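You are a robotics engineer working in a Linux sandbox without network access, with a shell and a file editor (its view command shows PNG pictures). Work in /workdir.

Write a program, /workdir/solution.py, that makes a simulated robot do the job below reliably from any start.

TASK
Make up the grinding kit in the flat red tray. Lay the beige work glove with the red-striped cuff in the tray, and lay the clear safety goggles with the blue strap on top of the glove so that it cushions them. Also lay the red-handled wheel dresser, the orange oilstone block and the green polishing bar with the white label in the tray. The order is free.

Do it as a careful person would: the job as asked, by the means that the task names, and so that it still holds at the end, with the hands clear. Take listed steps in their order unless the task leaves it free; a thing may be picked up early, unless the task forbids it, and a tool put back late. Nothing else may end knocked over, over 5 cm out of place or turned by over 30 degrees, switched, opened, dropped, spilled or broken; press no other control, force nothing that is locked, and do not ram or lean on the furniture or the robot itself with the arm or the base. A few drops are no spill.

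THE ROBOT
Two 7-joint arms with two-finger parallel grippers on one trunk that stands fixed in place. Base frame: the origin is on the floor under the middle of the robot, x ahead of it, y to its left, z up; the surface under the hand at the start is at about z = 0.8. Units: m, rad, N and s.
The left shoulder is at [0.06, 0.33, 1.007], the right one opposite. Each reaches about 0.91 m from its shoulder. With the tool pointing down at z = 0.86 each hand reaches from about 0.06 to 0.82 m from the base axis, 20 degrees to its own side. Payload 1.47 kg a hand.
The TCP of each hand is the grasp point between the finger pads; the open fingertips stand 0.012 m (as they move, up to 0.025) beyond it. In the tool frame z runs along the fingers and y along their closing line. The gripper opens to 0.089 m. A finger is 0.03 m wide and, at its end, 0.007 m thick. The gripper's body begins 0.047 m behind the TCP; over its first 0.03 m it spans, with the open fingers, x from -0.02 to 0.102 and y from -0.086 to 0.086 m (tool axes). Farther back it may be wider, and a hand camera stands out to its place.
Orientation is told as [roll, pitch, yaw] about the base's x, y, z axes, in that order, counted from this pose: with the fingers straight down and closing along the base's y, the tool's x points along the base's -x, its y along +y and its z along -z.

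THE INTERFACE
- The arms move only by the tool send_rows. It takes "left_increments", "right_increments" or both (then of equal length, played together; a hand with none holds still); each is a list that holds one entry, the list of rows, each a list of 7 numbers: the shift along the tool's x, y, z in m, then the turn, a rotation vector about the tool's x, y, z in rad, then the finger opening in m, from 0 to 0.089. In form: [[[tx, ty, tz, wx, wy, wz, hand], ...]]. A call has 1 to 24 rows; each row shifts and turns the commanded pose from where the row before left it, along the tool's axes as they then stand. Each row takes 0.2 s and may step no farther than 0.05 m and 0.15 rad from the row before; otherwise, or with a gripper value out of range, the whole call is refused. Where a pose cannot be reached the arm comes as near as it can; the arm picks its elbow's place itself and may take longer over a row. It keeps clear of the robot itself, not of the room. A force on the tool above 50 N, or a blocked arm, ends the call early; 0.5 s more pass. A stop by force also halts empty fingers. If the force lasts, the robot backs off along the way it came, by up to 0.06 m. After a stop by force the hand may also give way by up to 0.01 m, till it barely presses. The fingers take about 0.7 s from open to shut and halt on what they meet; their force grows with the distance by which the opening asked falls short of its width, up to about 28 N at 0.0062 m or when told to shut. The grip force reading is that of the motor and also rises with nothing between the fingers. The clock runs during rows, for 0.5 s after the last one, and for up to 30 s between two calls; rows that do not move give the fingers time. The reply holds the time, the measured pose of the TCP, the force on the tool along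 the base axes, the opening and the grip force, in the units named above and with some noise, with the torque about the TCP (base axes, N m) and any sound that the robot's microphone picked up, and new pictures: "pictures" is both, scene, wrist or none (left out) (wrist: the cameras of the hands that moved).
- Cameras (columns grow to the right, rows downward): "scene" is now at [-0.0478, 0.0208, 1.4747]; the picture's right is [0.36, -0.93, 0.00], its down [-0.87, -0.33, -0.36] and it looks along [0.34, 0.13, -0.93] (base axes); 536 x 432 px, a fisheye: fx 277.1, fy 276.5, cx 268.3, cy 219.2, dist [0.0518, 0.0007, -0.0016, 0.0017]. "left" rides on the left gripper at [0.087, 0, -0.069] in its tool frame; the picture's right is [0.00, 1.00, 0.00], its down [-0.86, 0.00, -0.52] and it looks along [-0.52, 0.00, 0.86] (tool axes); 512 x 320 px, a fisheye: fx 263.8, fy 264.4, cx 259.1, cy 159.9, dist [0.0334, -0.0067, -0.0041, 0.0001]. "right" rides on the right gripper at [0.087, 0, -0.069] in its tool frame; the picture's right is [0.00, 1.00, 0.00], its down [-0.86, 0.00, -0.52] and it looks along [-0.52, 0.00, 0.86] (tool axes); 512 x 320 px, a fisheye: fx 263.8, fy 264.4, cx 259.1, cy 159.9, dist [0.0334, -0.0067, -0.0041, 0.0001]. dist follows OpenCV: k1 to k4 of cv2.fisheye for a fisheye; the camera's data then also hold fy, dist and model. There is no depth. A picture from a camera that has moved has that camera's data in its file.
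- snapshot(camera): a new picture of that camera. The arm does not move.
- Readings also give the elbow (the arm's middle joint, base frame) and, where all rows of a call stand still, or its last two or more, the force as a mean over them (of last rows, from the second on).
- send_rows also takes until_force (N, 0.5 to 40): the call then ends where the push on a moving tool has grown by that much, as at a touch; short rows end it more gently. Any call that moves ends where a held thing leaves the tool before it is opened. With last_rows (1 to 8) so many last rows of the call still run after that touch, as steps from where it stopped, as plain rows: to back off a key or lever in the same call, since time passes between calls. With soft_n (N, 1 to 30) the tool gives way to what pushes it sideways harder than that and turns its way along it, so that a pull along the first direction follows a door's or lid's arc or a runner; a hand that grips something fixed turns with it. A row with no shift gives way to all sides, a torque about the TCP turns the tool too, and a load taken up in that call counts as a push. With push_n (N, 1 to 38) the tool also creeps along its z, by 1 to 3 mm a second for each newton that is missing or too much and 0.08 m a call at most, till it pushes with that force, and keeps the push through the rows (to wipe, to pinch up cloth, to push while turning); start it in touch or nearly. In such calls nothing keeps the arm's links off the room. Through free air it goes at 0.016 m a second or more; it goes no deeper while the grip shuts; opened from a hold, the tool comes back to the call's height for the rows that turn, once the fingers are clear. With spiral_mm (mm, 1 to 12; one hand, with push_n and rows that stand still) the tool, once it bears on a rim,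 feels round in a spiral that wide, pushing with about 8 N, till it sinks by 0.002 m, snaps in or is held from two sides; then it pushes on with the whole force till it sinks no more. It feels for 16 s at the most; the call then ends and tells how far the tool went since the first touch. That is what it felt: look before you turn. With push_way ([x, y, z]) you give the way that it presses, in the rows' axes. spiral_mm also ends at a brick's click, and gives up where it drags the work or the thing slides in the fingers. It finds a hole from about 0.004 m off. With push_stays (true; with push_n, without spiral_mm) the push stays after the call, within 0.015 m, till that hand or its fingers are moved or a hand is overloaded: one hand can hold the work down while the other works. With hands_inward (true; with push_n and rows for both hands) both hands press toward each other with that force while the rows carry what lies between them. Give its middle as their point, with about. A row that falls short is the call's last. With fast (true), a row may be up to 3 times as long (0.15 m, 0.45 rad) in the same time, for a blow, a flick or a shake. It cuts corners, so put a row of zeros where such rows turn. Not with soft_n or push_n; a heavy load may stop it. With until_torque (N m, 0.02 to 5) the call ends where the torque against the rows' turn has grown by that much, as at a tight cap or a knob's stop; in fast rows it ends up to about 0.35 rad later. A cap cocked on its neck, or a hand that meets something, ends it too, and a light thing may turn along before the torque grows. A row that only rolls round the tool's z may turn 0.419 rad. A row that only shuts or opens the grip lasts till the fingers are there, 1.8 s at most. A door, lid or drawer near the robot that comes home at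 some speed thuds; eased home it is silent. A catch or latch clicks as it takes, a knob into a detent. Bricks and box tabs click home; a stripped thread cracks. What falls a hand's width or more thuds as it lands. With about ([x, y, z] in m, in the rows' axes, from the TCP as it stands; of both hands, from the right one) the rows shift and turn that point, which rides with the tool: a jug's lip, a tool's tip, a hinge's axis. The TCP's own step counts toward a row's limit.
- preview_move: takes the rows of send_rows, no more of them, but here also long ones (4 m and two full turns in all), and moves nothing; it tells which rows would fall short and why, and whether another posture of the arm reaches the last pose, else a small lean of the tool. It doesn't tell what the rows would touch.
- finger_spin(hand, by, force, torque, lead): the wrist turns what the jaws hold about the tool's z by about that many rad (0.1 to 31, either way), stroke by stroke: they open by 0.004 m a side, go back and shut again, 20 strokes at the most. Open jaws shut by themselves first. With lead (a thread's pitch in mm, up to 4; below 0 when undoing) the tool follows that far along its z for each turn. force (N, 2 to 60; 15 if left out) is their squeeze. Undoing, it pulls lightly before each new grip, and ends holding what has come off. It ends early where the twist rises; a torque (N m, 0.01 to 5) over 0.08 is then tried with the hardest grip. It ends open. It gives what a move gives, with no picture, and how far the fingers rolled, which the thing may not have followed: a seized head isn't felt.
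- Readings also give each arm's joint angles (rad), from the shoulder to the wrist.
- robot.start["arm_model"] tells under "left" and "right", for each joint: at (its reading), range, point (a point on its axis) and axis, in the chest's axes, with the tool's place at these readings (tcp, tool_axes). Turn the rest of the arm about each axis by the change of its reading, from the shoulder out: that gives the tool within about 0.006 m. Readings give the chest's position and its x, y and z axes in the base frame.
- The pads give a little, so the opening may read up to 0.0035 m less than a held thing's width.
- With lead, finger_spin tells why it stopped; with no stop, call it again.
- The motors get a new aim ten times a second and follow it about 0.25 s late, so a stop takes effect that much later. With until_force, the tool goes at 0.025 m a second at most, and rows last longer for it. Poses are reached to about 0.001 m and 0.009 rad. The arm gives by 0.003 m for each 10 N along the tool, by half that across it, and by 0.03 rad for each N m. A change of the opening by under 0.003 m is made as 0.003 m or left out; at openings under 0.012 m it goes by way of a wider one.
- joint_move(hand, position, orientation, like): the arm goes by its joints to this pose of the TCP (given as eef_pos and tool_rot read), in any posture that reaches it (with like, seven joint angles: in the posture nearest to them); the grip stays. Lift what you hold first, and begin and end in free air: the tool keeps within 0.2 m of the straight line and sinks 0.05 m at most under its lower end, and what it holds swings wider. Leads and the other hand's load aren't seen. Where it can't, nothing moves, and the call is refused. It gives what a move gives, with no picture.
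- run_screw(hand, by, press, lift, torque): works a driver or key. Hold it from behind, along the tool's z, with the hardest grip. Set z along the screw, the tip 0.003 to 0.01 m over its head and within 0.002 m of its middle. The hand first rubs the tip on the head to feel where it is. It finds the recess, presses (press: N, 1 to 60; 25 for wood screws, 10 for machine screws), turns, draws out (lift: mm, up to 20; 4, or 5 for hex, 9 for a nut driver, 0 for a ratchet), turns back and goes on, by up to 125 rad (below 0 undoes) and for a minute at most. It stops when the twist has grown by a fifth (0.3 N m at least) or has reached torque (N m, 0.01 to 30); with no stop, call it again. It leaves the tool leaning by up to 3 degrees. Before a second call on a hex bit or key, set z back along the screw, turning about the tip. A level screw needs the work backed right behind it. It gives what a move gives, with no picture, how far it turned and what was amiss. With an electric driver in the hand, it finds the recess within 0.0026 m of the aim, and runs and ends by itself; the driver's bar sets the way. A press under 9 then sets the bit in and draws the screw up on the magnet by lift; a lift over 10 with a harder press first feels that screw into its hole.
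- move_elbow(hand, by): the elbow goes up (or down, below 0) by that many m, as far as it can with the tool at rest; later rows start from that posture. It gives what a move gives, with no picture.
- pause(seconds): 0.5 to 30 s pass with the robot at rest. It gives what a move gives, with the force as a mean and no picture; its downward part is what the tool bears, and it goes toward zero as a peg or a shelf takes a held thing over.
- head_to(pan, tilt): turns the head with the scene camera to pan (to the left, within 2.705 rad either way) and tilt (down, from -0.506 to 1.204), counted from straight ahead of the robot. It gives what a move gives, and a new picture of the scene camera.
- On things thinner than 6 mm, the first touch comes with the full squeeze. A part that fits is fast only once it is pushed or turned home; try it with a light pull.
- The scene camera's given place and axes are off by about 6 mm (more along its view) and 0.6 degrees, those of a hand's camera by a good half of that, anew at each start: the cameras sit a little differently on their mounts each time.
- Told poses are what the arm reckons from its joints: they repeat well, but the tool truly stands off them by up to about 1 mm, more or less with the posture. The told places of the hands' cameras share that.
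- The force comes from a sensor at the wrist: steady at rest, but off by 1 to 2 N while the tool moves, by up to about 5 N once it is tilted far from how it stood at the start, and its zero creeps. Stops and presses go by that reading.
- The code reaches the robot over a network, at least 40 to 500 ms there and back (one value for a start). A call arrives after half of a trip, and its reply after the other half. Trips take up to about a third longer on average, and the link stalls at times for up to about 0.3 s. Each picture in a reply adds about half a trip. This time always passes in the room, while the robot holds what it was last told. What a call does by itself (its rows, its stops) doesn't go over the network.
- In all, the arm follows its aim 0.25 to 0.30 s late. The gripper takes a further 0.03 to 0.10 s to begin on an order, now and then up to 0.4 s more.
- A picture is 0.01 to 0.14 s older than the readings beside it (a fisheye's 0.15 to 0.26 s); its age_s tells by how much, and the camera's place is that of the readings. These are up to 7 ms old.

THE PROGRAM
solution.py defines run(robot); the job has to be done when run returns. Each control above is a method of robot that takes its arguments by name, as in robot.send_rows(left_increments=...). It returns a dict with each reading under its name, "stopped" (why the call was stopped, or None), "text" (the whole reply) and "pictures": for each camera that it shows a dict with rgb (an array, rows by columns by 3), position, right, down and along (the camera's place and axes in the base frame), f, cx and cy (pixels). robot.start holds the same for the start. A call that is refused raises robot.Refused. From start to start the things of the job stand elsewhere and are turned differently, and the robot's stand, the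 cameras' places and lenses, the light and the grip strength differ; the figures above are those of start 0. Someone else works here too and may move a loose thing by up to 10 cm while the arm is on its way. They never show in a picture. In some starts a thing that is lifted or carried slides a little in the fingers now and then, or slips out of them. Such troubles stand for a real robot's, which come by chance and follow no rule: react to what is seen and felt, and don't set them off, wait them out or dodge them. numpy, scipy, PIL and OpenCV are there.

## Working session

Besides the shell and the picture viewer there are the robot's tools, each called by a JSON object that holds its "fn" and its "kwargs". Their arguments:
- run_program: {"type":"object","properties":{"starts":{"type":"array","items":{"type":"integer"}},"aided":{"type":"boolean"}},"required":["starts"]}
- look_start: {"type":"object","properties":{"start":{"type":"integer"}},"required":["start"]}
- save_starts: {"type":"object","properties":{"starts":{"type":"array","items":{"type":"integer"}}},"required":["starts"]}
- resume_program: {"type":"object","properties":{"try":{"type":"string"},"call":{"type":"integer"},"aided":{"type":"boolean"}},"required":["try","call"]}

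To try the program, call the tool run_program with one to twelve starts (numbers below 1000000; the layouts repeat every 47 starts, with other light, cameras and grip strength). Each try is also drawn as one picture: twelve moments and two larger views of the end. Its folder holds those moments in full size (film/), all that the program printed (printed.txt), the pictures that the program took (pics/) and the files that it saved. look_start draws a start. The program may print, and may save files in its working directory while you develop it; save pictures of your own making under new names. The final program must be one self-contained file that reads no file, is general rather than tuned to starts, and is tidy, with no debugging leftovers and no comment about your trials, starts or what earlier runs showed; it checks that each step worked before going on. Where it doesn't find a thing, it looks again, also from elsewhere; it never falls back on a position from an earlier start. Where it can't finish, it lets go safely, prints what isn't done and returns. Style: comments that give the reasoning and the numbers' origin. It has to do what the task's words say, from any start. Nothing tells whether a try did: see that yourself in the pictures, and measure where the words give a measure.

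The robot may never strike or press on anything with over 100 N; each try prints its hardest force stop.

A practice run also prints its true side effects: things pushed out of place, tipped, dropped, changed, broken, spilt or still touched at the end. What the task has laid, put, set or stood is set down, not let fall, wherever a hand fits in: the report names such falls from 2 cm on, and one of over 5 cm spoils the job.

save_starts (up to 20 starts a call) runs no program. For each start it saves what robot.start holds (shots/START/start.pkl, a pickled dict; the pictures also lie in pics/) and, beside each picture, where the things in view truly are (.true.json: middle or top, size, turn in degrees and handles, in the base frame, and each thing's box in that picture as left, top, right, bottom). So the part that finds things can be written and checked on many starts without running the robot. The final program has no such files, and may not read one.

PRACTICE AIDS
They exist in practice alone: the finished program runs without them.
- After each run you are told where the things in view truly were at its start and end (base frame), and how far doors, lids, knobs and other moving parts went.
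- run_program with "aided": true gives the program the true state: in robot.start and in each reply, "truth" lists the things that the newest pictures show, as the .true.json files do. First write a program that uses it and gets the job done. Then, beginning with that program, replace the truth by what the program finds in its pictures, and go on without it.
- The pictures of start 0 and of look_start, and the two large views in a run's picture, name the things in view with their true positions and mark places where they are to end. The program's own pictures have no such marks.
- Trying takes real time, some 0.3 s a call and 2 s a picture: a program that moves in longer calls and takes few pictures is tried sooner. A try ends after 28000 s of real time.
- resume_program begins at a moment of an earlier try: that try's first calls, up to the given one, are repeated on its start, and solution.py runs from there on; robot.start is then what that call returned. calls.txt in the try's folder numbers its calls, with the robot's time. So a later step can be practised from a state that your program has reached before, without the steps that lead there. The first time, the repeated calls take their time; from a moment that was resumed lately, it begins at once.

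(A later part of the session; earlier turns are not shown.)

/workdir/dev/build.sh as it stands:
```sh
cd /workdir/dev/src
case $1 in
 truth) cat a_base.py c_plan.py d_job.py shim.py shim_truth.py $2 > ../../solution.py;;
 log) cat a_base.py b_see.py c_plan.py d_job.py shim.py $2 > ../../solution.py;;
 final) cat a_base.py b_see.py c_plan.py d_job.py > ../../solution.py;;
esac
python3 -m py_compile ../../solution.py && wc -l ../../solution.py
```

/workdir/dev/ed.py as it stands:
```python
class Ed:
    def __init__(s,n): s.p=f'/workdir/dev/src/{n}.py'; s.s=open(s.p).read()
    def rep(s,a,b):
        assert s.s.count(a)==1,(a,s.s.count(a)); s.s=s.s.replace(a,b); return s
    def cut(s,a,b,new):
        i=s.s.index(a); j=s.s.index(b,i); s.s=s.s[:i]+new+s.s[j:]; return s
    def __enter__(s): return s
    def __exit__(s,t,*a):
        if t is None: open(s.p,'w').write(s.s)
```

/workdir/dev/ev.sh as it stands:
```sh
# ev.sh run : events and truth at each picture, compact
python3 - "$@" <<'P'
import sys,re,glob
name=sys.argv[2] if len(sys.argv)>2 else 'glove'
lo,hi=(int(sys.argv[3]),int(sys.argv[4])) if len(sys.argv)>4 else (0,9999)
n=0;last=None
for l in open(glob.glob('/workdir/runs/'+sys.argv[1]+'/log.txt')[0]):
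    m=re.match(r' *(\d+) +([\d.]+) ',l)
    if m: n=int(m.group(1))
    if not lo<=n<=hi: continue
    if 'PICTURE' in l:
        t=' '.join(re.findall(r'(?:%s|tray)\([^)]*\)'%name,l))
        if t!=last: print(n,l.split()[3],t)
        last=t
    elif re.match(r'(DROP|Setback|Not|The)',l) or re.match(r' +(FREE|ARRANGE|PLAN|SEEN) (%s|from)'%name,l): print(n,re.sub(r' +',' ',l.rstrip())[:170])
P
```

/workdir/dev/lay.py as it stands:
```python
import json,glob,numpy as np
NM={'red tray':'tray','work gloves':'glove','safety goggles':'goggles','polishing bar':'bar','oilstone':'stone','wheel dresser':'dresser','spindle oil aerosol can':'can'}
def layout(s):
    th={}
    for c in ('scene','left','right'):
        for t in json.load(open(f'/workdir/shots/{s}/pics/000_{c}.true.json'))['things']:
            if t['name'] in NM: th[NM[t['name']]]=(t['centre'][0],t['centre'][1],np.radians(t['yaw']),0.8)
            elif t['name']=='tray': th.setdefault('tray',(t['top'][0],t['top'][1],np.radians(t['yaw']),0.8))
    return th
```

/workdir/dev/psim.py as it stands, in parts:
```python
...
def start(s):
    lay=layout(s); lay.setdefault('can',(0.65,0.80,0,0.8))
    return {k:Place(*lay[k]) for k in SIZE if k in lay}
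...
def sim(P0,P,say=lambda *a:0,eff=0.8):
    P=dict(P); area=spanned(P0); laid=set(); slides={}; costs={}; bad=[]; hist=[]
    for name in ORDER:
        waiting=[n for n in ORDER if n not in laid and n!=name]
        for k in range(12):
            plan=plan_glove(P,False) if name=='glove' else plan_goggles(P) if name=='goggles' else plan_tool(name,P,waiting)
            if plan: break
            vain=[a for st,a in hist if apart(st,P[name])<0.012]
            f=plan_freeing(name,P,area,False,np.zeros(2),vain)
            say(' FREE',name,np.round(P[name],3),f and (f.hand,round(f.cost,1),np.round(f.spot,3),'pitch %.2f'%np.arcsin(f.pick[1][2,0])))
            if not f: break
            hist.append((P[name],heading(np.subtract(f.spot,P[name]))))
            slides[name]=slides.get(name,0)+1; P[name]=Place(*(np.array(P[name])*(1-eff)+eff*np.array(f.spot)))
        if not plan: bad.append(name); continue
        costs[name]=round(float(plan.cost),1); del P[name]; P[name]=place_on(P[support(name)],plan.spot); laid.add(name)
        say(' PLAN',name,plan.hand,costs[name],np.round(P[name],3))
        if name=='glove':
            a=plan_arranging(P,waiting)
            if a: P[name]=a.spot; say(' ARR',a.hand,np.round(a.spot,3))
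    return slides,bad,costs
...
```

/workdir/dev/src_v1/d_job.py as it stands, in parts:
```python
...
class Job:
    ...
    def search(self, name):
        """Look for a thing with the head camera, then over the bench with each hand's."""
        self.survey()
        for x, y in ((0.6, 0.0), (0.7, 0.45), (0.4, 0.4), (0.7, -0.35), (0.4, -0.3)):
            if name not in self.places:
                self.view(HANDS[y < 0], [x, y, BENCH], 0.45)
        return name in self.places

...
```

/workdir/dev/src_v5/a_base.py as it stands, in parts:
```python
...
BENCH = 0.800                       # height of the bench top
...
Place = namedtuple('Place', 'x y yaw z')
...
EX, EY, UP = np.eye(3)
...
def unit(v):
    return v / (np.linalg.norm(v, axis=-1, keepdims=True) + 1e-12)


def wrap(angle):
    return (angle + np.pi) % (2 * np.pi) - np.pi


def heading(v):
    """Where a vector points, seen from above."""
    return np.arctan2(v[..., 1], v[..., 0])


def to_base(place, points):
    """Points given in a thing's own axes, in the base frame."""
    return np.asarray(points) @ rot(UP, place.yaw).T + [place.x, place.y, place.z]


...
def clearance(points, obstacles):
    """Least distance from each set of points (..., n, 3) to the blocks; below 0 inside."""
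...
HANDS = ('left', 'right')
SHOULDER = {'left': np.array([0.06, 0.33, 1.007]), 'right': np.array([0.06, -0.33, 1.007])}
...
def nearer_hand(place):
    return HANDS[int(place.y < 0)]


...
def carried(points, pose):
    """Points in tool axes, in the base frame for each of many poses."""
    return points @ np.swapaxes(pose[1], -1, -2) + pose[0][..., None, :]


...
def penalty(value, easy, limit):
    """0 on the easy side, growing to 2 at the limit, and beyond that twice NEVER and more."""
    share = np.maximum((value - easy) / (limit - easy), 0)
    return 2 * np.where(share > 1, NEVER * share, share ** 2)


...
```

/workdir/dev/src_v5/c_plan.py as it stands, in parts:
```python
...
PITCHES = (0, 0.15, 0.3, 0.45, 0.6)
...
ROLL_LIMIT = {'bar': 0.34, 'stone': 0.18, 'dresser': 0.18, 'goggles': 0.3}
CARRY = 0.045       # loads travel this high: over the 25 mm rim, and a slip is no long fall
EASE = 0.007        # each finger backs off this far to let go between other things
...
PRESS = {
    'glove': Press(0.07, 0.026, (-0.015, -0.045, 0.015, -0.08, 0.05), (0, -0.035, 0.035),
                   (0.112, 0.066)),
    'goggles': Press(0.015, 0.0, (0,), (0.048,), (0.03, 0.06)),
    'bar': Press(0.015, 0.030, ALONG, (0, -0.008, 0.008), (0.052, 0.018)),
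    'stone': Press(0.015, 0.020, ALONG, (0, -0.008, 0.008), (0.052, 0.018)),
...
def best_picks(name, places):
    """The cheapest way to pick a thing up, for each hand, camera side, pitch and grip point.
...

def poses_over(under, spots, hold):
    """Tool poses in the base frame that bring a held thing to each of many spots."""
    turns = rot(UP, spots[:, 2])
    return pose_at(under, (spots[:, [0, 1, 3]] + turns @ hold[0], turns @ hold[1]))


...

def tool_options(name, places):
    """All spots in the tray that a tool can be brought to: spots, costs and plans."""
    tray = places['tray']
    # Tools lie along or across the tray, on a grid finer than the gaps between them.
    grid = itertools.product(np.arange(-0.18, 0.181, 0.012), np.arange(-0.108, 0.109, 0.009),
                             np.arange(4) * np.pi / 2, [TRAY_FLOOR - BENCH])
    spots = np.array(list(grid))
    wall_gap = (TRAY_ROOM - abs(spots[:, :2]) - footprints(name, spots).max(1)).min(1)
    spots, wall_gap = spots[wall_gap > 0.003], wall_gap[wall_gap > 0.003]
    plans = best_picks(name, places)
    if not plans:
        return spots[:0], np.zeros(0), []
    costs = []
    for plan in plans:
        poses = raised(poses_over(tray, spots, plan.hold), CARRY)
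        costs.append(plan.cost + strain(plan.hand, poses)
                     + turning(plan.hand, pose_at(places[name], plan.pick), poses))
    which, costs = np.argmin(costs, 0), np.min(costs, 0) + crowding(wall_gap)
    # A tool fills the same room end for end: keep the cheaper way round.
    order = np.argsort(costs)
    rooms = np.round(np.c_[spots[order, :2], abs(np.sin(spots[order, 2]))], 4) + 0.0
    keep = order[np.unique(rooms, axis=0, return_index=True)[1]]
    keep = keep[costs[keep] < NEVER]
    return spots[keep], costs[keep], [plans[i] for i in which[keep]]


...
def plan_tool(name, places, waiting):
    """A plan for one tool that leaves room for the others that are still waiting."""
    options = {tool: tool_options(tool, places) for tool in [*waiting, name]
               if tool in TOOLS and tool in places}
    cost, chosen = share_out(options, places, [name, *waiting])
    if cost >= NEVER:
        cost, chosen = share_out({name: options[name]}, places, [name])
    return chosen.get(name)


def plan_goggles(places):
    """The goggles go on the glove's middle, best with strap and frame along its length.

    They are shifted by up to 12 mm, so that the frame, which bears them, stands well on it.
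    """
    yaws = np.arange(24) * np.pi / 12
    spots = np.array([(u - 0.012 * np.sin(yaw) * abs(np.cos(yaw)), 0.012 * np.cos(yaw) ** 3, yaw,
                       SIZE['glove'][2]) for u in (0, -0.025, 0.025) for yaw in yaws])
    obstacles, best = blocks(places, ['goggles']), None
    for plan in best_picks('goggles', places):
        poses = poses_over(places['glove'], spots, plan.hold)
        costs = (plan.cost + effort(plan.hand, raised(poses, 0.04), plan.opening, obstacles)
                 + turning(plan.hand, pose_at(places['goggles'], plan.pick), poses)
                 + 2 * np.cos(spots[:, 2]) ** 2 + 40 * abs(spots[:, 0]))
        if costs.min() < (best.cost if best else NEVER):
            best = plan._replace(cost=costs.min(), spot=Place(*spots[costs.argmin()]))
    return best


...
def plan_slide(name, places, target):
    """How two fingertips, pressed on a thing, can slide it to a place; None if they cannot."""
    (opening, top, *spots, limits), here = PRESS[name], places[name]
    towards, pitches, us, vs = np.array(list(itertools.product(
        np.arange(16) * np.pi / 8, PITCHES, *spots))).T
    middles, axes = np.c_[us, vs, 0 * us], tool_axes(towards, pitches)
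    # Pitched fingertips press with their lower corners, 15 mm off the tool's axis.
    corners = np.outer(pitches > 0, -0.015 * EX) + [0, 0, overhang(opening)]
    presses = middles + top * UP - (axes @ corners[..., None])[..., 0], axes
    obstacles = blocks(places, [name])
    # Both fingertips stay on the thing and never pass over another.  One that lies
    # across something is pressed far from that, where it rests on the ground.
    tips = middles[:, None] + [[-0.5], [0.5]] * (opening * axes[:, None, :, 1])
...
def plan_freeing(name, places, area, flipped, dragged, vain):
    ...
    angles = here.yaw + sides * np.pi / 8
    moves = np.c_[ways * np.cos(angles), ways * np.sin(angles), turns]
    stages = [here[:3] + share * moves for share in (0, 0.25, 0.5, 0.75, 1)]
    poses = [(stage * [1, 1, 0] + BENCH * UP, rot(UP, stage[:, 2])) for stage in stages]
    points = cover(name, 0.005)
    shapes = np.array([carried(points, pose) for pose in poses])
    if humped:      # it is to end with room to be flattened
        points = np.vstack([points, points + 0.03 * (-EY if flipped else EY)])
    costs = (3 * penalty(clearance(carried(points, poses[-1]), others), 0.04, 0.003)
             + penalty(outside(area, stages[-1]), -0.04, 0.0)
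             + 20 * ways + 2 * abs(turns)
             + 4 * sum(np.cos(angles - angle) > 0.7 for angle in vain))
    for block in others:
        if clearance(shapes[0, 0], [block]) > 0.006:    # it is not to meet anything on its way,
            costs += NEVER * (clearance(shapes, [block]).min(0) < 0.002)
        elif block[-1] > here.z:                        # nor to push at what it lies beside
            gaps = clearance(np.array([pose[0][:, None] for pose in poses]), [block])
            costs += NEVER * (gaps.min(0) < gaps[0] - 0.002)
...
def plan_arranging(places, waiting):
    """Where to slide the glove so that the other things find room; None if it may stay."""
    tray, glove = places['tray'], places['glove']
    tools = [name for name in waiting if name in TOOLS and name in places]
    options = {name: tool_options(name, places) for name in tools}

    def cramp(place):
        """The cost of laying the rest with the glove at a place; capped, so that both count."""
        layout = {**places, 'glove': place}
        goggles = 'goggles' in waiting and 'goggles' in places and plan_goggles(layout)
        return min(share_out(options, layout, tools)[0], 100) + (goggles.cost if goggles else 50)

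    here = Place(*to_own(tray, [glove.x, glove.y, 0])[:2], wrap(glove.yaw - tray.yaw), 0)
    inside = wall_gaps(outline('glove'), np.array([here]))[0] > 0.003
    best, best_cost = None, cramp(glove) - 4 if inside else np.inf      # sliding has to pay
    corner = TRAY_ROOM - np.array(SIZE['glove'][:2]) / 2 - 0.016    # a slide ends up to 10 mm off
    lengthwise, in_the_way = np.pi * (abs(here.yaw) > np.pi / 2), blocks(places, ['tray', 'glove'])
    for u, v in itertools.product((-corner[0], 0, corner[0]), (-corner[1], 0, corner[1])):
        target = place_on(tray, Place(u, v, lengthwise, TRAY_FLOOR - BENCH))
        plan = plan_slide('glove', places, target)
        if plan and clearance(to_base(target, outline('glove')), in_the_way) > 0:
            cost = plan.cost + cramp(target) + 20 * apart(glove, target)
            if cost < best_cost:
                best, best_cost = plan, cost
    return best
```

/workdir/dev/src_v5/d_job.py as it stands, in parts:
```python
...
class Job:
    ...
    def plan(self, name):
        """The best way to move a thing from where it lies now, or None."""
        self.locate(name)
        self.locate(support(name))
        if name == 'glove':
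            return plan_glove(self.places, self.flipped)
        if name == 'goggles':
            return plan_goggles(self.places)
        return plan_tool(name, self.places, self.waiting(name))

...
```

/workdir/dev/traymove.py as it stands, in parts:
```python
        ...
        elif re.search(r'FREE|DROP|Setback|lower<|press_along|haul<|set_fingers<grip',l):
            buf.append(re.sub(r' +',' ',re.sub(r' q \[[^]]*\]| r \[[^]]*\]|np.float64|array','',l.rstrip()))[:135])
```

```bash
cd /workdir && python3 - <<'E'
import glob,re,collections
C=collections.defaultdict(collections.Counter)
for f in sorted(glob.glob('runs/0[3-5]*/log.txt')):
    L=open(f).read().split('\n'); last=None
    for i,l in enumerate(L):
        m=re.match(r' +PLAN (bar|stone|dresser) \[(.*?)\] (\w+) cost ([\d.]+) open ([\d.]+) pick \[(.*?)\]',l)
        if m:
            p=[float(x) for x in m.group(6).split()]; sk=abs((p[2]+1.57)%3.14-1.57); z=float(m.group(2).split()[3])
            last=(round(sk*5)/5, abs(p[1])>0.1, f.split('/')[1],m.group(1)) if z<0.805 else None
        elif 'set_fingers<grip' in l and last:
            nxt=[x for x in L[i+1:i+8] if x.startswith('Setback') and x!='Setback: .']
            r='ok' if not nxt else nxt[0][9:40].replace(last[3],'X')
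            C[last[:2]][r]+=1
            if last[0]>0.3: C['runs'][last[2][4:]+last[3]+(' ok' if r=='ok' else ' F')]+=1
            last=None
for k,v in C.items(): print(k,dict(v))
E
```

```text
(0.0, True) {'the X was let fall': 6, 'ok': 63, 'the goggles was let fall': 1, 'the X slipped out of the fing': 4, 'the X slipped out of the fi': 1}
(0.4, False) {'ok': 9, 'the X was let fall': 1}
runs {'start12bar ok': 1, 'start14dresser ok': 1, 'start48stone ok': 2, 'start49stone F': 1, 'start55bar ok': 2, 'start19bar ok': 1, 'start51stone ok': 1, 'start10bar ok': 1, 'start13bar ok': 1, 'start2bar ok': 1, 'start2stone ok': 1, 'start6stone F': 1, 'start9stone F': 1, 'start9stone ok': 1, 'start98stone ok': 1, 'start23bar ok': 1, 'start109bar ok': 1, 'start117bar F': 1, 'start68stone ok': 1, 'start70bar ok': 1, 'start72stone F': 1, 'start74bar ok': 1, 'start47stone ok': 1, 'start48bar ok': 1, 'start49stone ok': 1, 'start57bar ok': 1, 'start58stone ok': 1, 'start60stone ok': 1, 'start62stone ok': 1, 'start143stone ok': 1, 'start145stone ok': 1, 'start41stone ok': 1}
(0.0, False) {'the X was let fall': 28, 'ok': 328, 'the X slipped out of the fing': 7, 'the X slipped out of the ': 5, 'the X slipped out of the fi': 9, 'the fingers did not close on th': 2}
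(0.4, True) {'ok': 20, 'the fingers did not close on th': 1, 'the X slipped out of the fi': 2, 'the X slipped out of the fing': 1}
(0.2, False) {'the X was let fall': 1, 'ok': 9}
(0.2, True) {'ok': 4}
```

```bash
cd /workdir/dev && python3 - <<'E'
from ed import Ed
with Ed('c_plan') as e:
    e.rep('''def poses_over(under, spots, hold):''','''def later_picks(name, places):
    """The picks to keep room for.  A thing that has none yet will be slid into the clear."""
    here, shoulder = places[name], SHOULDER[nearer_hand(places[name])]
    x, y, _ = shoulder + HANDY * unit((to_base(here, 0 * UP) - shoulder) * [1, 1, 0])
    return best_picks(name, places) or best_picks(name, {name: Place(x, y, here.yaw, BENCH)})


def poses_over(under, spots, hold):''')
    e.rep('''CARRY = 0.045 ''','''HANDY = 0.70        # up to this far from a shoulder, a thing can be gripped however it is turned
CARRY = 0.045 ''')
    e.rep('''def tool_options(name, places):
    """All spots in the tray that a tool can be brought to: spots, costs and plans."""''','''def tool_options(name, places, plans):
    """All spots in the tray that a tool can be brought to by these picks: spots, costs, plans."""''')
    e.rep('''    plans = best_picks(name, places)
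    if not plans:''','''    if not plans:''')
    e.rep('''    options = {tool: tool_options(tool, places) for tool in [*waiting, name]
               if tool in TOOLS and tool in places}
''','''    options = {tool: tool_options(tool, places, later_picks(tool, places))
               for tool in waiting if tool in TOOLS and tool in places}
    options[name] = tool_options(name, places, best_picks(name, places))
''')
    e.rep('def plan_goggles(places):','def plan_goggles(places, picks):')
    e.rep("    for plan in best_picks('goggles', places):\n","    for plan in picks:\n")
    e.rep('''    options = {name: tool_options(name, places) for name in tools}
''','''    options = {name: tool_options(name, places, later_picks(name, places)) for name in tools}
    picks = later_picks('goggles', places) if 'goggles' in waiting and 'goggles' in places else []
''')
    e.rep('''        goggles = 'goggles' in waiting and 'goggles' in places and plan_goggles(layout)
''','''        goggles = plan_goggles(layout, picks)
''')
    e.rep("np.arange(16) * np.pi / 8, PITCHES, *spots))).T","np.arange(16) * np.pi / 8, (*PITCHES, 0.75, 0.9), *spots))).T")
    e.rep('''    costs = (3 * penalty(clearance(carried(points, poses[-1]), others), 0.04, 0.003)
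''','''    far = np.min([np.linalg.norm(stages[-1][:, :2] - SHOULDER[h][:2], axis=1) for h in HANDS], 0)
    costs = (3 * penalty(clearance(carried(points, poses[-1]), others), 0.04, 0.003)
             + 100 * np.maximum(far - HANDY, 0)
''')
with Ed('d_job') as e:
    e.rep("return plan_goggles(self.places)","return plan_goggles(self.places, best_picks(name, self.places))")
s=open('psim.py').read()
s=s.replace("plan_goggles(P) if","(plan_goggles(P,best_picks(name,P)) if 'later_picks' in globals() else plan_goggles(P)) if")
open('psim.py','w').write(s)
E
cd ..; for s in 36 41 43 26; do python3 dev/psim.py v $s 0 | cut -c1-200| sed 's/np.float64//;s/array//'; done
```

```text
{'tray': [0.67, -0.13, 2.97], 'glove': [0.51, 0.27, -1.61], 'goggles': [0.72, 0.32, -1.1], 'bar': [0.92, 0.32, -1.45], 'stone': [0.64, -0.44, -0.93], 'dresser': [0.73, -0.44, 1.61], 'can': [0.65, 0.8,
 PLAN glove left 2.1 [ 0.646 -0.11   2.767  0.802]
 ARR left [ 0.728 -0.094  2.967  0.802]
 FREE bar [ 0.916  0.32  -1.449  0.8  ] ('left', (24.8), ([ 0.845,  0.375, -1.049,  0.8  ]), 'pitch 0.75')
 FREE bar [ 0.859  0.364 -1.129  0.8  ] ('left', (29.8), ([ 0.826,  0.395, -1.129,  0.8  ]), 'pitch 0.60')
 FREE bar [ 0.833  0.388 -1.129  0.8  ] ('left', (9.8), ([ 0.794,  0.47 , -1.129,  0.8  ]), 'pitch 0.45')
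 PLAN bar left 3.8 [ 0.535 -0.056 -1.745  0.802]
 PLAN stone right 0.0 [ 0.533 -0.202 -0.175  0.802]
 PLAN dresser right 0.0 [ 0.7   -0.222  2.967  0.802]
 PLAN goggles left 1.6 [ 0.731 -0.094 -1.484  0.828]
({'bar': 3}, [], {'glove': 2.1, 'bar': 3.8, 'stone': 0.0, 'dresser': 0.0, 'goggles': 1.6})
{'tray': [0.65, -0.05, -1.54], 'glove': [0.54, 0.29, 0.19], 'goggles': [0.69, 0.54, 2.67], 'bar': [0.85, 0.3, 0.98], 'stone': [0.9, -0.21, -1.19], 'dresser': [0.67, -0.33, 2.74], 'can': [0.65, 0.8, 0.
 PLAN glove left 3.0 [ 0.673 -0.024  1.406  0.802]
 ARR left [0.702 0.005 1.606 0.802]
 PLAN bar left 1.9 [0.56  0.067 1.606 0.802]
 FREE stone [ 0.898 -0.209 -1.187  0.8  ] ('right', (36.6), ([ 0.866, -0.241, -1.587,  0.8  ]), 'pitch 0.60')
 FREE stone [ 0.872 -0.234 -1.507  0.8  ] ('right', (33.2), ([ 0.862, -0.245, -1.507,  0.8  ]), 'pitch 0.60')
 FREE stone [ 0.864 -0.243 -1.507  0.8  ] ('right', (33.2), ([ 0.865, -0.258, -1.507,  0.8  ]), 'pitch 0.60')
 FREE stone [ 0.865 -0.255 -1.507  0.8  ] ('right', (33.2), ([ 0.864, -0.24 , -1.507,  0.8  ]), 'pitch 0.60')
 FREE stone [ 0.864 -0.243 -1.507  0.8  ] ('right', (33.3), ([ 0.863, -0.228, -1.507,  0.8  ]), 'pitch 0.60')
 FREE stone [ 0.864 -0.231 -1.507  0.8  ] ('right', (33.5), ([ 0.863, -0.216, -1.507,  0.8  ]), 'pitch 0.60')
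 FREE stone [ 0.863 -0.219 -1.507  0.8  ] ('right', (33.3), ([ 0.864, -0.234, -1.507,  0.8  ]), 'pitch 0.60')
 FREE stone [ 0.864 -0.231 -1.507  0.8  ] ('right', (24.0), ([ 0.879, -0.23 , -1.907,  0.8  ]), 'pitch 0.60')
 PLAN stone right 9.0 [ 0.565 -0.077 -1.536  0.802]
 PLAN dresser right 0.0 [ 0.614 -0.195 -3.107  0.802]
 PLAN goggles left 0.8 [ 0.702  0.005 -3.107  0.828]
({'stone': 8}, [], {'glove': 3.0, 'bar': 1.9, 'stone': 9.0, 'dresser': 0.0, 'goggles': 0.8})
{'tray': [0.74, -0.1, -1.54], 'glove': [0.46, 0.38, -2.86], 'goggles': [0.78, 0.54, 1.97], 'bar': [0.83, 0.3, -3.11], 'stone': [0.85, -0.41, 2.13], 'dresser': [0.46, -0.2, 2.51], 'can': [0.65, 0.8, 0.
 PLAN glove left 1.1 [ 0.721 -0.076  1.606  0.802]
 ARR left [ 0.79  -0.045  1.606  0.802]
 PLAN bar left 0.7 [ 0.65  -0.043  1.606  0.802]
 PLAN stone right 2.6 [ 0.81  -0.242 -3.107  0.802]
 PLAN dresser right 0.0 [ 0.665 -0.211  1.606  0.802]
 FREE goggles [0.778 0.538 1.972 0.8  ] ('left', (3.4), ([0.678, 0.537, 1.972, 0.8  ]), 'pitch 0.30')
 PLAN goggles left 4.3 [ 0.79  -0.045 -3.107  0.828]
({'goggles': 1}, [], {'glove': 1.1, 'bar': 0.7, 'stone': 2.6, 'dresser': 0.0, 'goggles': 4.3})
{'tray': [0.75, -0.15, -1.54], 'glove': [0.54, 0.26, -0.03], 'goggles': [0.6, 0.48, 2.76], 'bar': [0.79, 0.21, 1.66], 'stone': [0.73, -0.46, 2.57], 'dresser': [0.52, -0.32, -1.54], 'can': [0.65, 0.8, 
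 FREE glove [ 0.536  0.259 -0.035  0.8  ] ('left', (2.7), ([ 0.563,  0.247, -0.035,  0.8  ]), 'pitch 0.00')
 PLAN glove left 2.5 [ 0.724 -0.106  1.606  0.802]
 ARR right [ 0.794 -0.095  1.606  0.802]
 PLAN bar left 1.1 [ 0.652 -0.033  1.606  0.802]
 PLAN stone right 0.1 [ 0.769 -0.293 -3.107  0.802]
 PLAN dresser right 0.0 [ 0.658 -0.213 -1.536  0.802]
 PLAN goggles left 4.0 [ 0.793 -0.07  -3.107  0.828]
({'glove': 1}, [], {'glove': 2.5, 'bar': 1.1, 'stone': 0.1, 'dresser': 0.0, 'goggles': 4.0})
```

```bash
cd /workdir && python3 - <<'E'
import glob,re,numpy as np
rows=[]
for f in sorted(glob.glob('runs/0[3-5]*/log.txt')):
    L=open(f).read().split('\n'); truth={}
    for i,l in enumerate(L):
        if 'PICTURE' in l:
            for m in re.finditer(r'(\w+)\(([-\d.]+) ([-\d.]+) (-?\d+) z([\d.]+)-([\d.]+) t(\d+)\)',l): truth[m.group(1)]=[float(x) for x in m.groups()[1:]]
        m=re.match(r' +FREE (bar|stone|dresser|goggles) \[(.*?)\] .*?array\(\[(.*?)\]\)',l)
        if m and m.group(1) in truth:
            n=m.group(1); a=np.array(m.group(2).split(),float); b=np.array(m.group(3).split(','),float); t0=truth[n]
            if a[3]>0.805 or t0[5]>3: continue
            for x in L[i+1:]:
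                k=re.search(n+r'\(([-\d.]+) ([-\d.]+) (-?\d+) z',x) if 'PICTURE' in x and 'overview<slide' not in x else None
                if k:
                    t1=[float(v) for v in k.groups()]; d=b[:2]-a[:2]; e=np.subtract(t1[:2],t0[:2]); u=d/np.linalg.norm(d)
                    rows.append('%s %-7s way %3.0f got %3.0f side %3.0f turn %3.0f got %3.0f'%(f.split('/')[1],n,np.linalg.norm(d)*1e3,e@u*1e3,(e[1]*u[0]-e[0]*u[1])*1e3,np.degrees(b[2]-a[2]),(t1[2]-t0[3-1]+180)%360-180)); break
print(len(rows)); print('\n'.join(r for r in rows if 'turn   0' not in r or ('goggles' not in r and '056_' not in r)))
E
python3 - <<'E'
import sys; sys.path.insert(0,'/workdir/dev'); sys.argv=['x']
from psim import *
P=start(41); t=time.time()
for _ in range(10): best_picks('stone',P)
print((time.time()-t)/10); t=time.time(); plan_slide('stone',P,P['stone']._replace(y=-0.25)); print(time.time()-t)
E
```

```text
70
030_start16 stone   way  44 got  37 side   3 turn   0 got  12
030_start55 stone   way  44 got  44 side   3 turn   0 got   6
039_start1 stone   way  45 got  42 side   0 turn   0 got   0
039_start10 stone   way  45 got  41 side  -0 turn   0 got   0
039_start10 dresser way  45 got  -1 side  -3 turn   0 got   0
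039_start17 stone   way  30 got  28 side  -0 turn   0 got   0
039_start19 stone   way  45 got  40 side  -4 turn   0 got  22
043_start67 stone   way  45 got  40 side  -2 turn   0 got   0
043_start69 stone   way  45 got   0 side   0 turn   0 got   0
043_start69 stone   way  90 got   0 side   0 turn   0 got   0
043_start69 stone   way  90 got   0 side   0 turn   0 got   0
043_start69 stone   way  90 got  85 side  -1 turn   0 got  -3
043_start69 stone   way  45 got   0 side   0 turn   0 got   0
043_start69 stone   way  90 got   0 side   0 turn   0 got   0
043_start69 stone   way  89 got  89 side   1 turn   0 got   0
043_start69 dresser way  15 got  10 side   1 turn   0 got   0
043_start69 dresser way  15 got  12 side  -2 turn   0 got  -1
043_start69 dresser way  15 got  15 side  -1 turn   0 got   0
043_start69 dresser way  16 got  13 side   1 turn   0 got   0
043_start69 dresser way  15 got  14 side   2 turn   0 got   0
043_start69 dresser way  15 got  14 side   0 turn   0 got   0
043_start69 dresser way  15 got  12 side  -2 turn   0 got  -1
043_start69 dresser way  15 got  12 side  -2 turn   0 got  -2
043_start69 dresser way  15 got  15 side   2 turn   0 got   0
043_start69 dresser way  16 got  15 side   1 turn   0 got   0
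043_start69 dresser way  15 got  11 side  -0 turn   0 got  -1
043_start69 dresser way  15 got  11 side  -2 turn   0 got  -2
043_start69 dresser way  15 got  12 side  -3 turn   0 got  -1
043_start69 dresser way  15 got  14 side   0 turn   0 got  -1
043_start69 dresser way  14 got  13 side   2 turn   0 got   0
043_start69 dresser way  15 got  14 side   0 turn   0 got   0
043_start69 dresser way  15 got  11 side   0 turn   0 got   0
043_start69 dresser way  14 got  12 side  -3 turn   0 got  -1
043_start69 dresser way  15 got  14 side  -0 turn   0 got  -1
043_start69 dresser way  15 got  14 side   1 turn   0 got   0
043_start69 dresser way  14 got  17 side   2 turn   0 got   0
043_start69 dresser way  16 got  11 side  -1 turn   0 got  -1
043_start69 dresser way  15 got  16 side  -0 turn   0 got   0
043_start69 dresser way  15 got   9 side  -0 turn   0 got   0
043_start70 stone   way  45 got  46 side   2 turn   0 got   0
043_start73 stone   way  44 got   2 side  -1 turn   0 got   0
043_start73 stone   way  45 got  46 side   1 turn   0 got   0
043_start78 stone   way  30 got  26 side  -1 turn   0 got   0
044_start69 stone   way  45 got  34 side   3 turn   0 got  16
046_start47 stone   way  45 got  36 side   3 turn   0 got  22
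046_start48 stone   way  46 got  34 side  -1 turn   0 got  22
046_start49 dresser way  30 got  21 side   2 turn   0 got -11
046_start52 dresser way  30 got  28 side  -1 turn   0 got   0
046_start53 bar     way  45 got  43 side   1 turn   0 got   0
046_start57 stone   way  31 got  22 side  -3 turn   0 got -16
046_start57 dresser way  30 got  30 side   0 turn   0 got   1
046_start61 stone   way  45 got  41 side   1 turn   0 got  -1
0.08636512756347656
0.2561221122741699
```

```bash
cd /workdir/dev && python3 - <<'E'
from ed import Ed
with Ed('c_plan') as e:
    e.rep('''    far = np.min([np.linalg.norm(stages[-1][:, :2] - SHOULDER[h][:2], axis=1) for h in HANDS], 0)
''','''    # Far away the hand has to lean outwards, and then only grips what lies along the arm.
    arm = stages[-1][:, :2] - SHOULDER[nearer_hand(here)][:2]
    crosswise = abs(np.sin(stages[-1][:, 2] - heading(arm)))
''')
    e.rep("             + 100 * np.maximum(far - HANDY, 0)\n","             + (30 + 100 * crosswise) * np.maximum(np.linalg.norm(arm, axis=1) - HANDY, 0)\n")
    e.rep("np.arange(0.015, 0.1, 0.015), (0, -0.4, 0.4)))))).T","np.arange(0.015, 0.1, 0.015), np.arange(-2, 3) * 0.4))))).T")
    e.rep('''    (opening, top, *spots, limits), here = PRESS[name], places[name]
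''','''    (opening, top, *spots, limits), here = PRESS[name], places[name]
    if name in ('bar', 'stone') and abs(wrap(target.yaw - here.yaw)) > 0.1:
        opening = 0.06      # only fingertips set wide apart can turn it
''')
E
cd ..; for s in 36 41; do python3 dev/psim.py v $s 0 | cut -c1-200| sed 's/np.float64//;s/array//' | tail -n +2; done
```

```text
 PLAN glove left 2.1 [ 0.646 -0.11   2.767  0.802]
 ARR left [ 0.728 -0.094  2.967  0.802]
 FREE bar [ 0.916  0.32  -1.449  0.8  ] ('left', (21.8), ([ 0.869,  0.357, -0.649,  0.8  ]), 'pitch 0.75')
 PLAN bar left 5.5 [ 0.533 -0.065 -1.745  0.802]
 PLAN stone right 0.0 [ 0.533 -0.202 -0.175  0.802]
 PLAN dresser right 0.0 [ 0.7   -0.222  2.967  0.802]
 PLAN goggles left 1.6 [ 0.731 -0.094 -1.484  0.828]
({'bar': 1}, [], {'glove': 2.1, 'bar': 5.5, 'stone': 0.0, 'dresser': 0.0, 'goggles': 1.6})
 PLAN glove left 3.0 [ 0.673 -0.024  1.406  0.802]
 ARR left [0.702 0.005 1.606 0.802]
 PLAN bar left 1.9 [0.56  0.067 1.606 0.802]
 FREE stone [ 0.898 -0.209 -1.187  0.8  ] ('right', (21.9), ([ 0.898, -0.239, -0.387,  0.8  ]), 'pitch 0.75')
 PLAN stone right 3.9 [ 0.565 -0.077  1.606  0.802]
 PLAN dresser right 0.0 [ 0.614 -0.195 -3.107  0.802]
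 PLAN goggles left 0.8 [ 0.702  0.005 -3.107  0.828]
({'stone': 1}, [], {'glove': 3.0, 'bar': 1.9, 'stone': 3.9, 'dresser': 0.0, 'goggles': 0.8})
```

```bash
cd /workdir && bash dev/build.sh log && cp -r dev/src dev/src_t1 && (SRC=src_t1 nohup python3 dev/psim.py 0 6 > /tmp/psim_t1.txt 2>&1 &) ; sleep 1; echo started
```

```text
1789 ../../solution.py
started
```

{"fn": "run_program", "kwargs": {"starts": [36,41,43,83,88,90], "aided": true}}

```text
start 36: the program ran to its end; ended at 440 s after 208 calls; force stops 0; side effects: none; picture: runs/059_start36/film.png
truly, at the start (base frame, m): work gloves middle [0.513, 0.274, 0.813], turned -92.0 degrees; tray top [0.667, -0.134, 0.802], turned 170.0 degrees; safety goggles middle [0.715, 0.325, 0.837], turned -63.0 degrees; wheel dresser middle [0.726, -0.442, 0.812], turned 92.0 degrees; oilstone middle [0.636, -0.442, 0.81], turned -53.0 degrees; polishing bar middle [0.916, 0.32, 0.815], turned -83.0 degrees; red tray middle [0.667, -0.134, 0.812], turned 170.0 degrees
truly, at the end (base frame, m): work gloves middle [0.607, -0.177, 0.816], turned 170.0 degrees; tray top [0.667, -0.134, 0.802], turned 170.0 degrees; safety goggles middle [0.615, -0.17, 0.866], turned -100.0 degrees; wheel dresser middle [0.801, -0.2, 0.815], turned 81.0 degrees; oilstone middle [0.635, -0.037, 0.813], turned -10.0 degrees; polishing bar middle [0.779, -0.061, 0.818], turned -9.0 degrees
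Setback: the bar slipped out of the fingers
Setback: the stone slipped out of the fingers
Setback: the goggles slipped out of the fingers
The kit is made up.

start 41: the program ran to its end; ended at 304 s after 148 calls; force stops 0; side effects: none; picture: runs/059_start41/film.png
truly, at the start (base frame, m): work gloves middle [0.54, 0.287, 0.813], turned 11.0 degrees; tray top [0.654, -0.05, 0.802], turned -88.0 degrees; safety goggles middle [0.686, 0.538, 0.837], turned 153.0 degrees; wheel dresser middle [0.67, -0.33, 0.812], turned 157.0 degrees; oilstone middle [0.898, -0.209, 0.81], turned -68.0 degrees; polishing bar middle [0.848, 0.305, 0.815], turned 56.0 degrees; red tray middle [0.654, -0.05, 0.812], turned -88.0 degrees
truly, at the end (base frame, m): work gloves middle [0.696, 0.004, 0.816], turned 90.0 degrees; tray top [0.654, -0.05, 0.802], turned -88.0 degrees; safety goggles middle [0.705, -0.006, 0.866], turned -177.0 degrees; wheel dresser middle [0.692, -0.195, 0.815], turned -178.0 degrees; oilstone middle [0.57, -0.175, 0.813], turned -90.0 degrees; polishing bar middle [0.57, 0.071, 0.818], turned 92.0 degrees
The kit is made up.

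start 43: the program ran to its end; ended at 324 s after 157 calls; force stops 0; side effects: none; picture: runs/059_start43/film.png
truly, at the start (base frame, m): work gloves middle [0.461, 0.376, 0.813], turned -164.0 degrees; tray top [0.742, -0.1, 0.802], turned -88.0 degrees; safety goggles middle [0.778, 0.538, 0.837], turned 113.0 degrees; wheel dresser middle [0.459, -0.203, 0.812], turned 144.0 degrees; oilstone middle [0.847, -0.407, 0.81], turned 122.0 degrees; polishing bar middle [0.827, 0.304, 0.815], turned -178.0 degrees; red tray middle [0.742, -0.1, 0.812], turned -88.0 degrees
truly, at the end (base frame, m): work gloves middle [0.78, -0.042, 0.816], turned 90.0 degrees; tray top [0.742, -0.1, 0.802], turned -88.0 degrees; safety goggles middle [0.791, -0.055, 0.866], turned 168.0 degrees; wheel dresser middle [0.653, -0.2, 0.815], turned 92.0 degrees; oilstone middle [0.812, -0.243, 0.813], turned -179.0 degrees; polishing bar middle [0.652, -0.005, 0.818], turned 92.0 degrees
The kit is made up.

start 83: the program ran to its end; ended at 397 s after 191 calls; force stops 0; side effects: none; picture: runs/059_start83/film.png
truly, at the start (base frame, m): work gloves middle [0.513, 0.274, 0.813], turned -92.0 degrees; tray top [0.667, -0.134, 0.802], turned 170.0 degrees; safety goggles middle [0.715, 0.325, 0.837], turned -63.0 degrees; wheel dresser middle [0.726, -0.442, 0.812], turned 92.0 degrees; oilstone middle [0.636, -0.442, 0.81], turned -53.0 degrees; polishing bar middle [0.916, 0.32, 0.815], turned -83.0 degrees; red tray middle [0.667, -0.134, 0.812], turned 170.0 degrees
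truly, at the end (base frame, m): work gloves middle [0.719, -0.107, 0.816], turned 168.0 degrees; tray top [0.667, -0.134, 0.802], turned 170.0 degrees; safety goggles middle [0.727, -0.107, 0.866], turned -88.0 degrees; wheel dresser middle [0.694, -0.231, 0.815], turned 170.0 degrees; oilstone middle [0.534, -0.204, 0.813], turned -10.0 degrees; polishing bar middle [0.532, -0.068, 0.818], turned -100.0 degrees
Setback: the bar slipped out of the fingers
Setback: the stone slipped out of the fingers
The kit is made up.

start 88: the program ran to its end; ended at 820 s after 359 calls; force stops 0; side effects: none; picture: runs/059_start88/film.png
truly, at the start (base frame, m): work gloves middle [0.54, 0.287, 0.813], turned 11.0 degrees; tray top [0.654, -0.05, 0.802], turned -88.0 degrees; safety goggles middle [0.686, 0.538, 0.837], turned 153.0 degrees; wheel dresser middle [0.67, -0.33, 0.812], turned 157.0 degrees; oilstone middle [0.898, -0.209, 0.81], turned -68.0 degrees; polishing bar middle [0.848, 0.305, 0.815], turned 56.0 degrees; red tray middle [0.654, -0.05, 0.812], turned -88.0 degrees
truly, at the end (base frame, m): work gloves middle [0.689, 0.0, 0.816], turned 90.0 degrees; tray top [0.648, -0.054, 0.802], turned -88.0 degrees; safety goggles middle [0.702, -0.005, 0.866], turned -176.0 degrees; wheel dresser middle [0.688, -0.199, 0.815], turned -179.0 degrees; oilstone middle [0.566, -0.176, 0.813], turned -92.0 degrees; polishing bar middle [0.562, 0.062, 0.818], turned 93.0 degrees
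Setback: the glove slipped out of the fingers
Setback: the goggles slipped out of the fingers
Setback: the goggles slipped out of the fingers
Setback: the goggles slipped out of the fingers
The kit is made up.

start 90: the program ran to its end; ended at 376 s after 178 calls; force stops 0; side effects: none; picture: runs/059_start90/film.png
truly, at the start (base frame, m): work gloves middle [0.461, 0.376, 0.813], turned -164.0 degrees; tray top [0.742, -0.1, 0.802], turned -88.0 degrees; safety goggles middle [0.778, 0.538, 0.837], turned 113.0 degrees; wheel dresser middle [0.459, -0.203, 0.812], turned 144.0 degrees; oilstone middle [0.847, -0.407, 0.81], turned 122.0 degrees; polishing bar middle [0.827, 0.304, 0.815], turned -178.0 degrees; red tray middle [0.742, -0.1, 0.812], turned -88.0 degrees
truly, at the end (base frame, m): work gloves middle [0.78, -0.044, 0.816], turned 90.0 degrees; tray top [0.742, -0.1, 0.802], turned -88.0 degrees; safety goggles middle [0.79, -0.057, 0.866], turned 166.0 degrees; wheel dresser middle [0.733, -0.249, 0.815], turned -178.0 degrees; oilstone middle [0.654, -0.149, 0.813], turned 91.0 degrees; polishing bar middle [0.649, -0.004, 0.818], turned 91.0 degrees
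Setback: the goggles slipped out of the fingers
The kit is made up.
```

```bash
cd /workdir && for r in 059_start88 059_start90 059_start36 054_start150; do echo "== $r"; grep -B7 "Setback: the goggles slipped" runs/$r/log.txt | grep -vE "PICTURE|SEEN" | sed -E 's/ q \[[^]]*\]//; s/ +/ /g' | cut -c1-190; done
```

```text
== 059_start88
278 653.4 l reach<travel<approach n6 p [0.7132, 0.5829, 0.9216] r [-0.0, 0.3, 2.65] F [0.3, -0.5, -0.2] w 0.0755 
281 658.4 l lower<descend<seize n14 u3.0 p [0.7135, 0.5837, 0.8557] r [0.0, 0.3, 2.65] F [0.4, -0.5, -0.6] w 0.0755 
282 660.2 l set_fingers<grip<seize n1 p [0.7135, 0.5834, 0.856] r [0.0, 0.3, 2.65] F [0.7, -0.5, -0.3] w 0.0480 
 HELD goggles [-5 55 17] yaw 155.0 tilt 1 [0.799, 0.877]
283 662.3 l haul<<genexpr><lift n5 p [0.7133, 0.5826, 0.9102] r [0.01, 0.3, 2.65] F [0.3, -0.7, -0.5] w 0.0000 STOP stopped in row 5 (left hand): the held thing left the tool; the commanded 
 HELD goggles [ 0 60 77] yaw 163.0 tilt 1 [0.799, 0.876]
Setback: the goggles slipped out of the fingers
--
305 707.6 l lower<descend<seize n14 u3.0 p [0.7233, 0.5689, 0.8553] r [0.0, 0.3, 2.82] F [0.7, -0.7, -0.4] w 0.0755 
306 709.4 l set_fingers<grip<seize n1 p [0.7234, 0.569, 0.8555] r [0.0, 0.3, 2.82] F [0.6, -0.7, -0.5] w 0.0480 
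 HELD goggles [-4 55 17] yaw 165.0 tilt 1 [0.799, 0.877]
307 711.0 l haul<<genexpr><lift n5 p [0.7234, 0.5686, 0.9104] r [0.0, 0.3, 2.82] F [0.3, -0.4, -1.2] w 0.0480 
 HELD goggles [-4 55 17] yaw 165.0 tilt 1 [0.854, 0.932]
308 713.0 l haul<carry<move_thing n9 p [0.7198, 0.4864, 0.9102] r [-0.0, 0.29, 2.87] F [0.5, -1.0, -0.3] w 0.0000 STOP stopped in row 5 (left hand): the held thing left the tool; the command
 HELD goggles [-6 9 75] yaw 179.0 tilt 1 [0.799, 0.876]
Setback: the goggles slipped out of the fingers
--
324 750.4 l lower<descend<seize n14 u3.0 p [0.7361, 0.5266, 0.855] r [0.0, 0.15, 3.11] F [0.4, -0.6, -0.1] w 0.0755 
325 752.3 l set_fingers<grip<seize n1 p [0.7361, 0.5265, 0.8552] r [-0.0, 0.15, 3.11] F [0.2, -0.5, 0.2] w 0.0467 
 HELD goggles [-2 55 18] yaw -180.0 tilt 1 [0.799, 0.876]
326 753.9 l haul<<genexpr><lift n5 p [0.7353, 0.5262, 0.9097] r [-0.0, 0.15, 3.11] F [0.1, -0.8, -1.0] w 0.0467 
 HELD goggles [-1 55 18] yaw -180.0 tilt 1 [0.853, 0.931]
327 756.1 l haul<carry<move_thing n9 p [0.7251, 0.3906, 0.91] r [-0.0, 0.15, 3.12] F [0.6, -0.5, -0.2] w 0.0000 STOP stopped in row 8 (left hand): the held thing left the tool; the commanded
 HELD goggles [ 7 33 75] yaw -174.0 tilt 1 [0.799, 0.876]
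Setback: the goggles slipped out of the fingers
== 059_start90
139 298.7 l reach<travel<approach n17 p [0.7517, 0.5349, 0.9294] r [-0.36, 0.57, 1.73] F [-0.4, 0.3, 0.2] w 0.0761 
142 303.4 l lower<descend<seize n13 u3.0 p [0.7524, 0.5325, 0.8641] r [-0.36, 0.57, 1.73] F [-0.3, 0.1, 0.0] w 0.0761 
143 305.2 l set_fingers<grip<seize n1 p [0.7523, 0.5328, 0.8656] r [-0.36, 0.56, 1.73] F [0.0, -0.1, 1.8] w 0.0523 
 HELD goggles [-1 61 13] yaw 113.0 tilt 1 [0.799, 0.876]
144 307.1 l haul<<genexpr><lift n5 p [0.7516, 0.5329, 0.9205] r [-0.36, 0.57, 1.73] F [-0.4, -0.1, 0.5] w 0.0000 STOP stopped in row 5 (left hand): the held thing left the tool; the commande
 HELD goggles [-28 76 58] yaw 109.0 tilt 1 [0.799, 0.876]
Setback: the goggles slipped out of the fingers
== 059_start36
 HELD goggles [ -4 -56 18] yaw -64.0 tilt 1 [0.799, 0.877]
175 374.2 l haul<<genexpr><lift n5 p [0.6661, 0.3008, 0.9108] r [0.0, 0.3, 2.04] F [0.3, -0.2, -0.7] w 0.0480 
 HELD goggles [ -4 -55 18] yaw -64.0 tilt 1 [0.853, 0.93]
176 376.6 l haul<carry<move_thing n9 p [0.6297, 0.1463, 0.9109] r [-0.0, 0.3, 1.83] F [0.0, 0.0, -0.5] w 0.0476 
 HELD goggles [ -4 -56 20] yaw -77.0 tilt 2 [0.849, 0.933]
177 378.4 l haul<carry<move_thing n8 p [0.6003, 0.0243, 0.9111] r [0.0, 0.3, 1.66] F [-0.5, -0.4, 0.0] w 0.0000 STOP stopped in row 7 (left hand): the held thing left the tool; the commanded
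 HELD goggles [-100 -83 46] yaw -83.0 tilt 1 [0.799, 0.876]
Setback: the goggles slipped out of the fingers
== 054_start150
153 341.0 l reach<travel<approach n6 p [0.7823, 0.6498, 0.9225] r [-0.0, 0.6, 3.14] F [0.7, 0.3, -0.1] w 0.0762 
156 346.2 l lower<descend<seize n14 u3.0 p [0.7825, 0.6482, 0.8566] r [-0.0, 0.61, 3.14] F [0.8, 0.4, 0.0] w 0.0762 
157 348.8 l set_fingers<grip<seize n1 p [0.7823, 0.6482, 0.8566] r [-0.0, 0.61, 3.14] F [0.4, 0.2, 0.2] w 0.0483 
158 350.5 l haul<<genexpr><lift n5 p [0.7829, 0.6481, 0.9101] r [-0.0, 0.61, 3.14] F [0.9, 0.5, -1.4] w 0.0483 
159 352.6 l haul<carry<move_thing n6 p [0.7919, 0.5151, 0.9115] r [0.0, 0.6, 3.05] F [0.7, 0.1, -0.2] w 0.0419 
160 353.3 l haul<carry<move_thing n9 p [0.7917, 0.5148, 0.9143] r [0.0, 0.6, 3.05] F [0.7, 0.3, 0.2] w 0.0000 STOP stopped in row 1 (left hand): the held thing left the tool; the commanded p
Setback: the goggles slipped out of the fingers
```

```bash
cd /workdir && cat /tmp/psim_t1.txt | sed 's/np.float64//;s/array//' | cut -c1-170; for r in 36 83; do bash dev/ev.sh 059_start$r bar | grep -A1 FREE | sed 's/np.float64//;s/array//g'| cut -c1-150; done; for r in 41 88; do bash dev/ev.sh 059_start$r stone | grep -A1 FREE | sed 's/np.float64//;s/array//g'| cut -c1-150; done
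```

```text
(26, 0) None {'glove': 1}   {}
(36, 0) None {'bar': 1}   {}
(41, 0) None {'stone': 1}   {}
(43, 0) None {'goggles': 1}   {}
(17, 1) (np.str_('glove'), ([0.53, 0.37, 0.54])) {'glove': 1}   {}
(26, 1) (np.str_('bar'), ([0.83, 0.19, 1.95])) {'glove': 1}   {}
(36, 1) (np.str_('goggles'), ([ 0.76,  0.35, -1.18])) {'bar': 2}   {}
(41, 1) (np.str_('bar'), ([0.89, 0.3 , 0.79])) {'stone': 1}   {}
(43, 1) (np.str_('goggles'), ([0.85, 0.53, 2.06])) {'goggles': 2}   {}
(6, 2) (np.str_('goggles'), ([0.84, 0.28, 1.08])) {'goggles': 1}   {}
(15, 2) (np.str_('goggles'), ([0.89, 0.48, 0.53])) {'goggles': 1}   {}
(19, 2) (np.str_('glove'), ([0.4 , 0.45, 3.1 ])) {'glove': 1}   {}
(26, 2) (np.str_('dresser'), ([ 0.48, -0.35, -1.56])) {'glove': 1}   {}
(36, 2) (np.str_('stone'), ([ 0.6 , -0.35, -0.78])) {'bar': 1}   {}
(41, 2) (np.str_('bar'), ([0.86, 0.38, 0.72])) {'stone': 1}   {}
(43, 2) (np.str_('goggles'), ([0.84, 0.48, 2.23])) {'goggles': 1}   {}
(7, 3) (np.str_('goggles'), ([ 0.67,  0.39, -0.49])) {'glove': 1}   {}
(18, 3) (np.str_('glove'), ([ 0.48,  0.25, -1.98])) {'glove': 1}   {}
(26, 3) (np.str_('glove'), ([ 0.46,  0.29, -0.06])) {'glove': 1}   {}
(37, 3) (np.str_('glove'), ([0.36, 0.25, 1.8 ])) {'glove': 1}   {}
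(41, 3) (np.str_('goggles'), ([0.62, 0.54, 2.92])) {'stone': 1}   {}
(43, 3) (np.str_('glove'), ([ 0.51,  0.4 , -3.1 ])) {'goggles': 1}   {}
(6, 4) (np.str_('goggles'), ([0.89, 0.35, 0.87])) {'goggles': 1}   {}
(7, 4) (np.str_('glove'), ([ 0.51,  0.32, -0.28])) {'glove': 1}   {}
(9, 4) (np.str_('glove'), ([0.51, 0.41, 0.28])) {'glove': 12} BAD ['glove'] {}
(21, 4) (np.str_('glove'), ([0.62, 0.29, 0.32])) {'glove': 9}   {}
(26, 4) (np.str_('stone'), ([ 0.64, -0.47,  2.61])) {'glove': 1}   {}
(36, 4) (np.str_('stone'), ([ 0.6 , -0.37, -0.89])) {'bar': 1}   {}
(38, 4) (np.str_('goggles'), ([ 0.68,  0.36, -2.81])) {'glove': 8}   {}
(41, 4) (np.str_('bar'), ([0.8 , 0.31, 1.09])) {'stone': 1}   {}
(43, 4) (np.str_('glove'), ([ 0.39,  0.41, -2.67])) {'goggles': 1}   {}
(4, 5) (np.str_('goggles'), ([0.85, 0.53, 1.54])) {'goggles': 1}   {}
(19, 5) (np.str_('glove'), ([0.4 , 0.46, 2.78])) {'glove': 1}   {}
(21, 5) (np.str_('glove'), ([ 0.6 ,  0.3 , -0.14])) {'glove': 1}   {}
(23, 5) (np.str_('bar'), ([0.92, 0.19, 1.42])) {'bar': 1}   {}
(26, 5) (np.str_('stone'), ([ 0.77, -0.45,  2.8 ])) {'glove': 1}   {}
(27, 5) (np.str_('goggles'), ([0.68, 0.53, 3.07])) {'glove': 1}   {}
(36, 5) (np.str_('goggles'), ([ 0.75,  0.35, -0.9 ])) {'bar': 1}   {}
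(41, 5) (np.str_('bar'), ([0.81, 0.34, 1.01])) {'stone': 1}   {}
(43, 5) (np.str_('dresser'), ([ 0.42, -0.26,  2.48])) {'goggles': 1}   {}
bad 1 slides 68 of 264 821s
62  FREE bar [0.916 0.322 1.683 0.8 ] ('left', (22.2), ([0.881, 0.35 , 2.483, 0.8 ]), ([0.001, 0.003, 0.056])) (2.2s)
73 right tray(0.667 -0.134 170 z0.800-0.825 t0) bar(0.885 0.345 -47 z0.800-0.830 t0)
62  FREE bar [0.914 0.32 1.677 0.8 ] ('left', (21.9), ([0.867, 0.358, 2.477, 0.8 ]), ([0.001, 0.003, 0.056])) (2.3s)
73 right tray(0.667 -0.134 170 z0.800-0.825 t0) bar(0.876 0.357 -49 z0.800-0.830 t0)
83  FREE stone [ 0.897 -0.212 1.942 0.8 ] ('right', (22.1), ([ 0.896, -0.242, 2.742, 0.8 ]), ([0.021, 0.003, 0.046])) (2.4s)
90 right tray(0.654 -0.050 -88 z0.800-0.825 t0) stone(0.889 -0.242 -39 z0.800-0.820 t0)
228  FREE stone [ 0.898 -0.209 1.93 0.8 ] ('right', (21.5), ([ 0.897, -0.239, 2.73 , 0.8 ]), ([0.021, 0.003, 0.046])) (2.3s)
235 right tray(0.648 -0.054 -88 z0.800-0.825 t0) stone(0.876 -0.288 -67 z0.800-0.820 t0)
```

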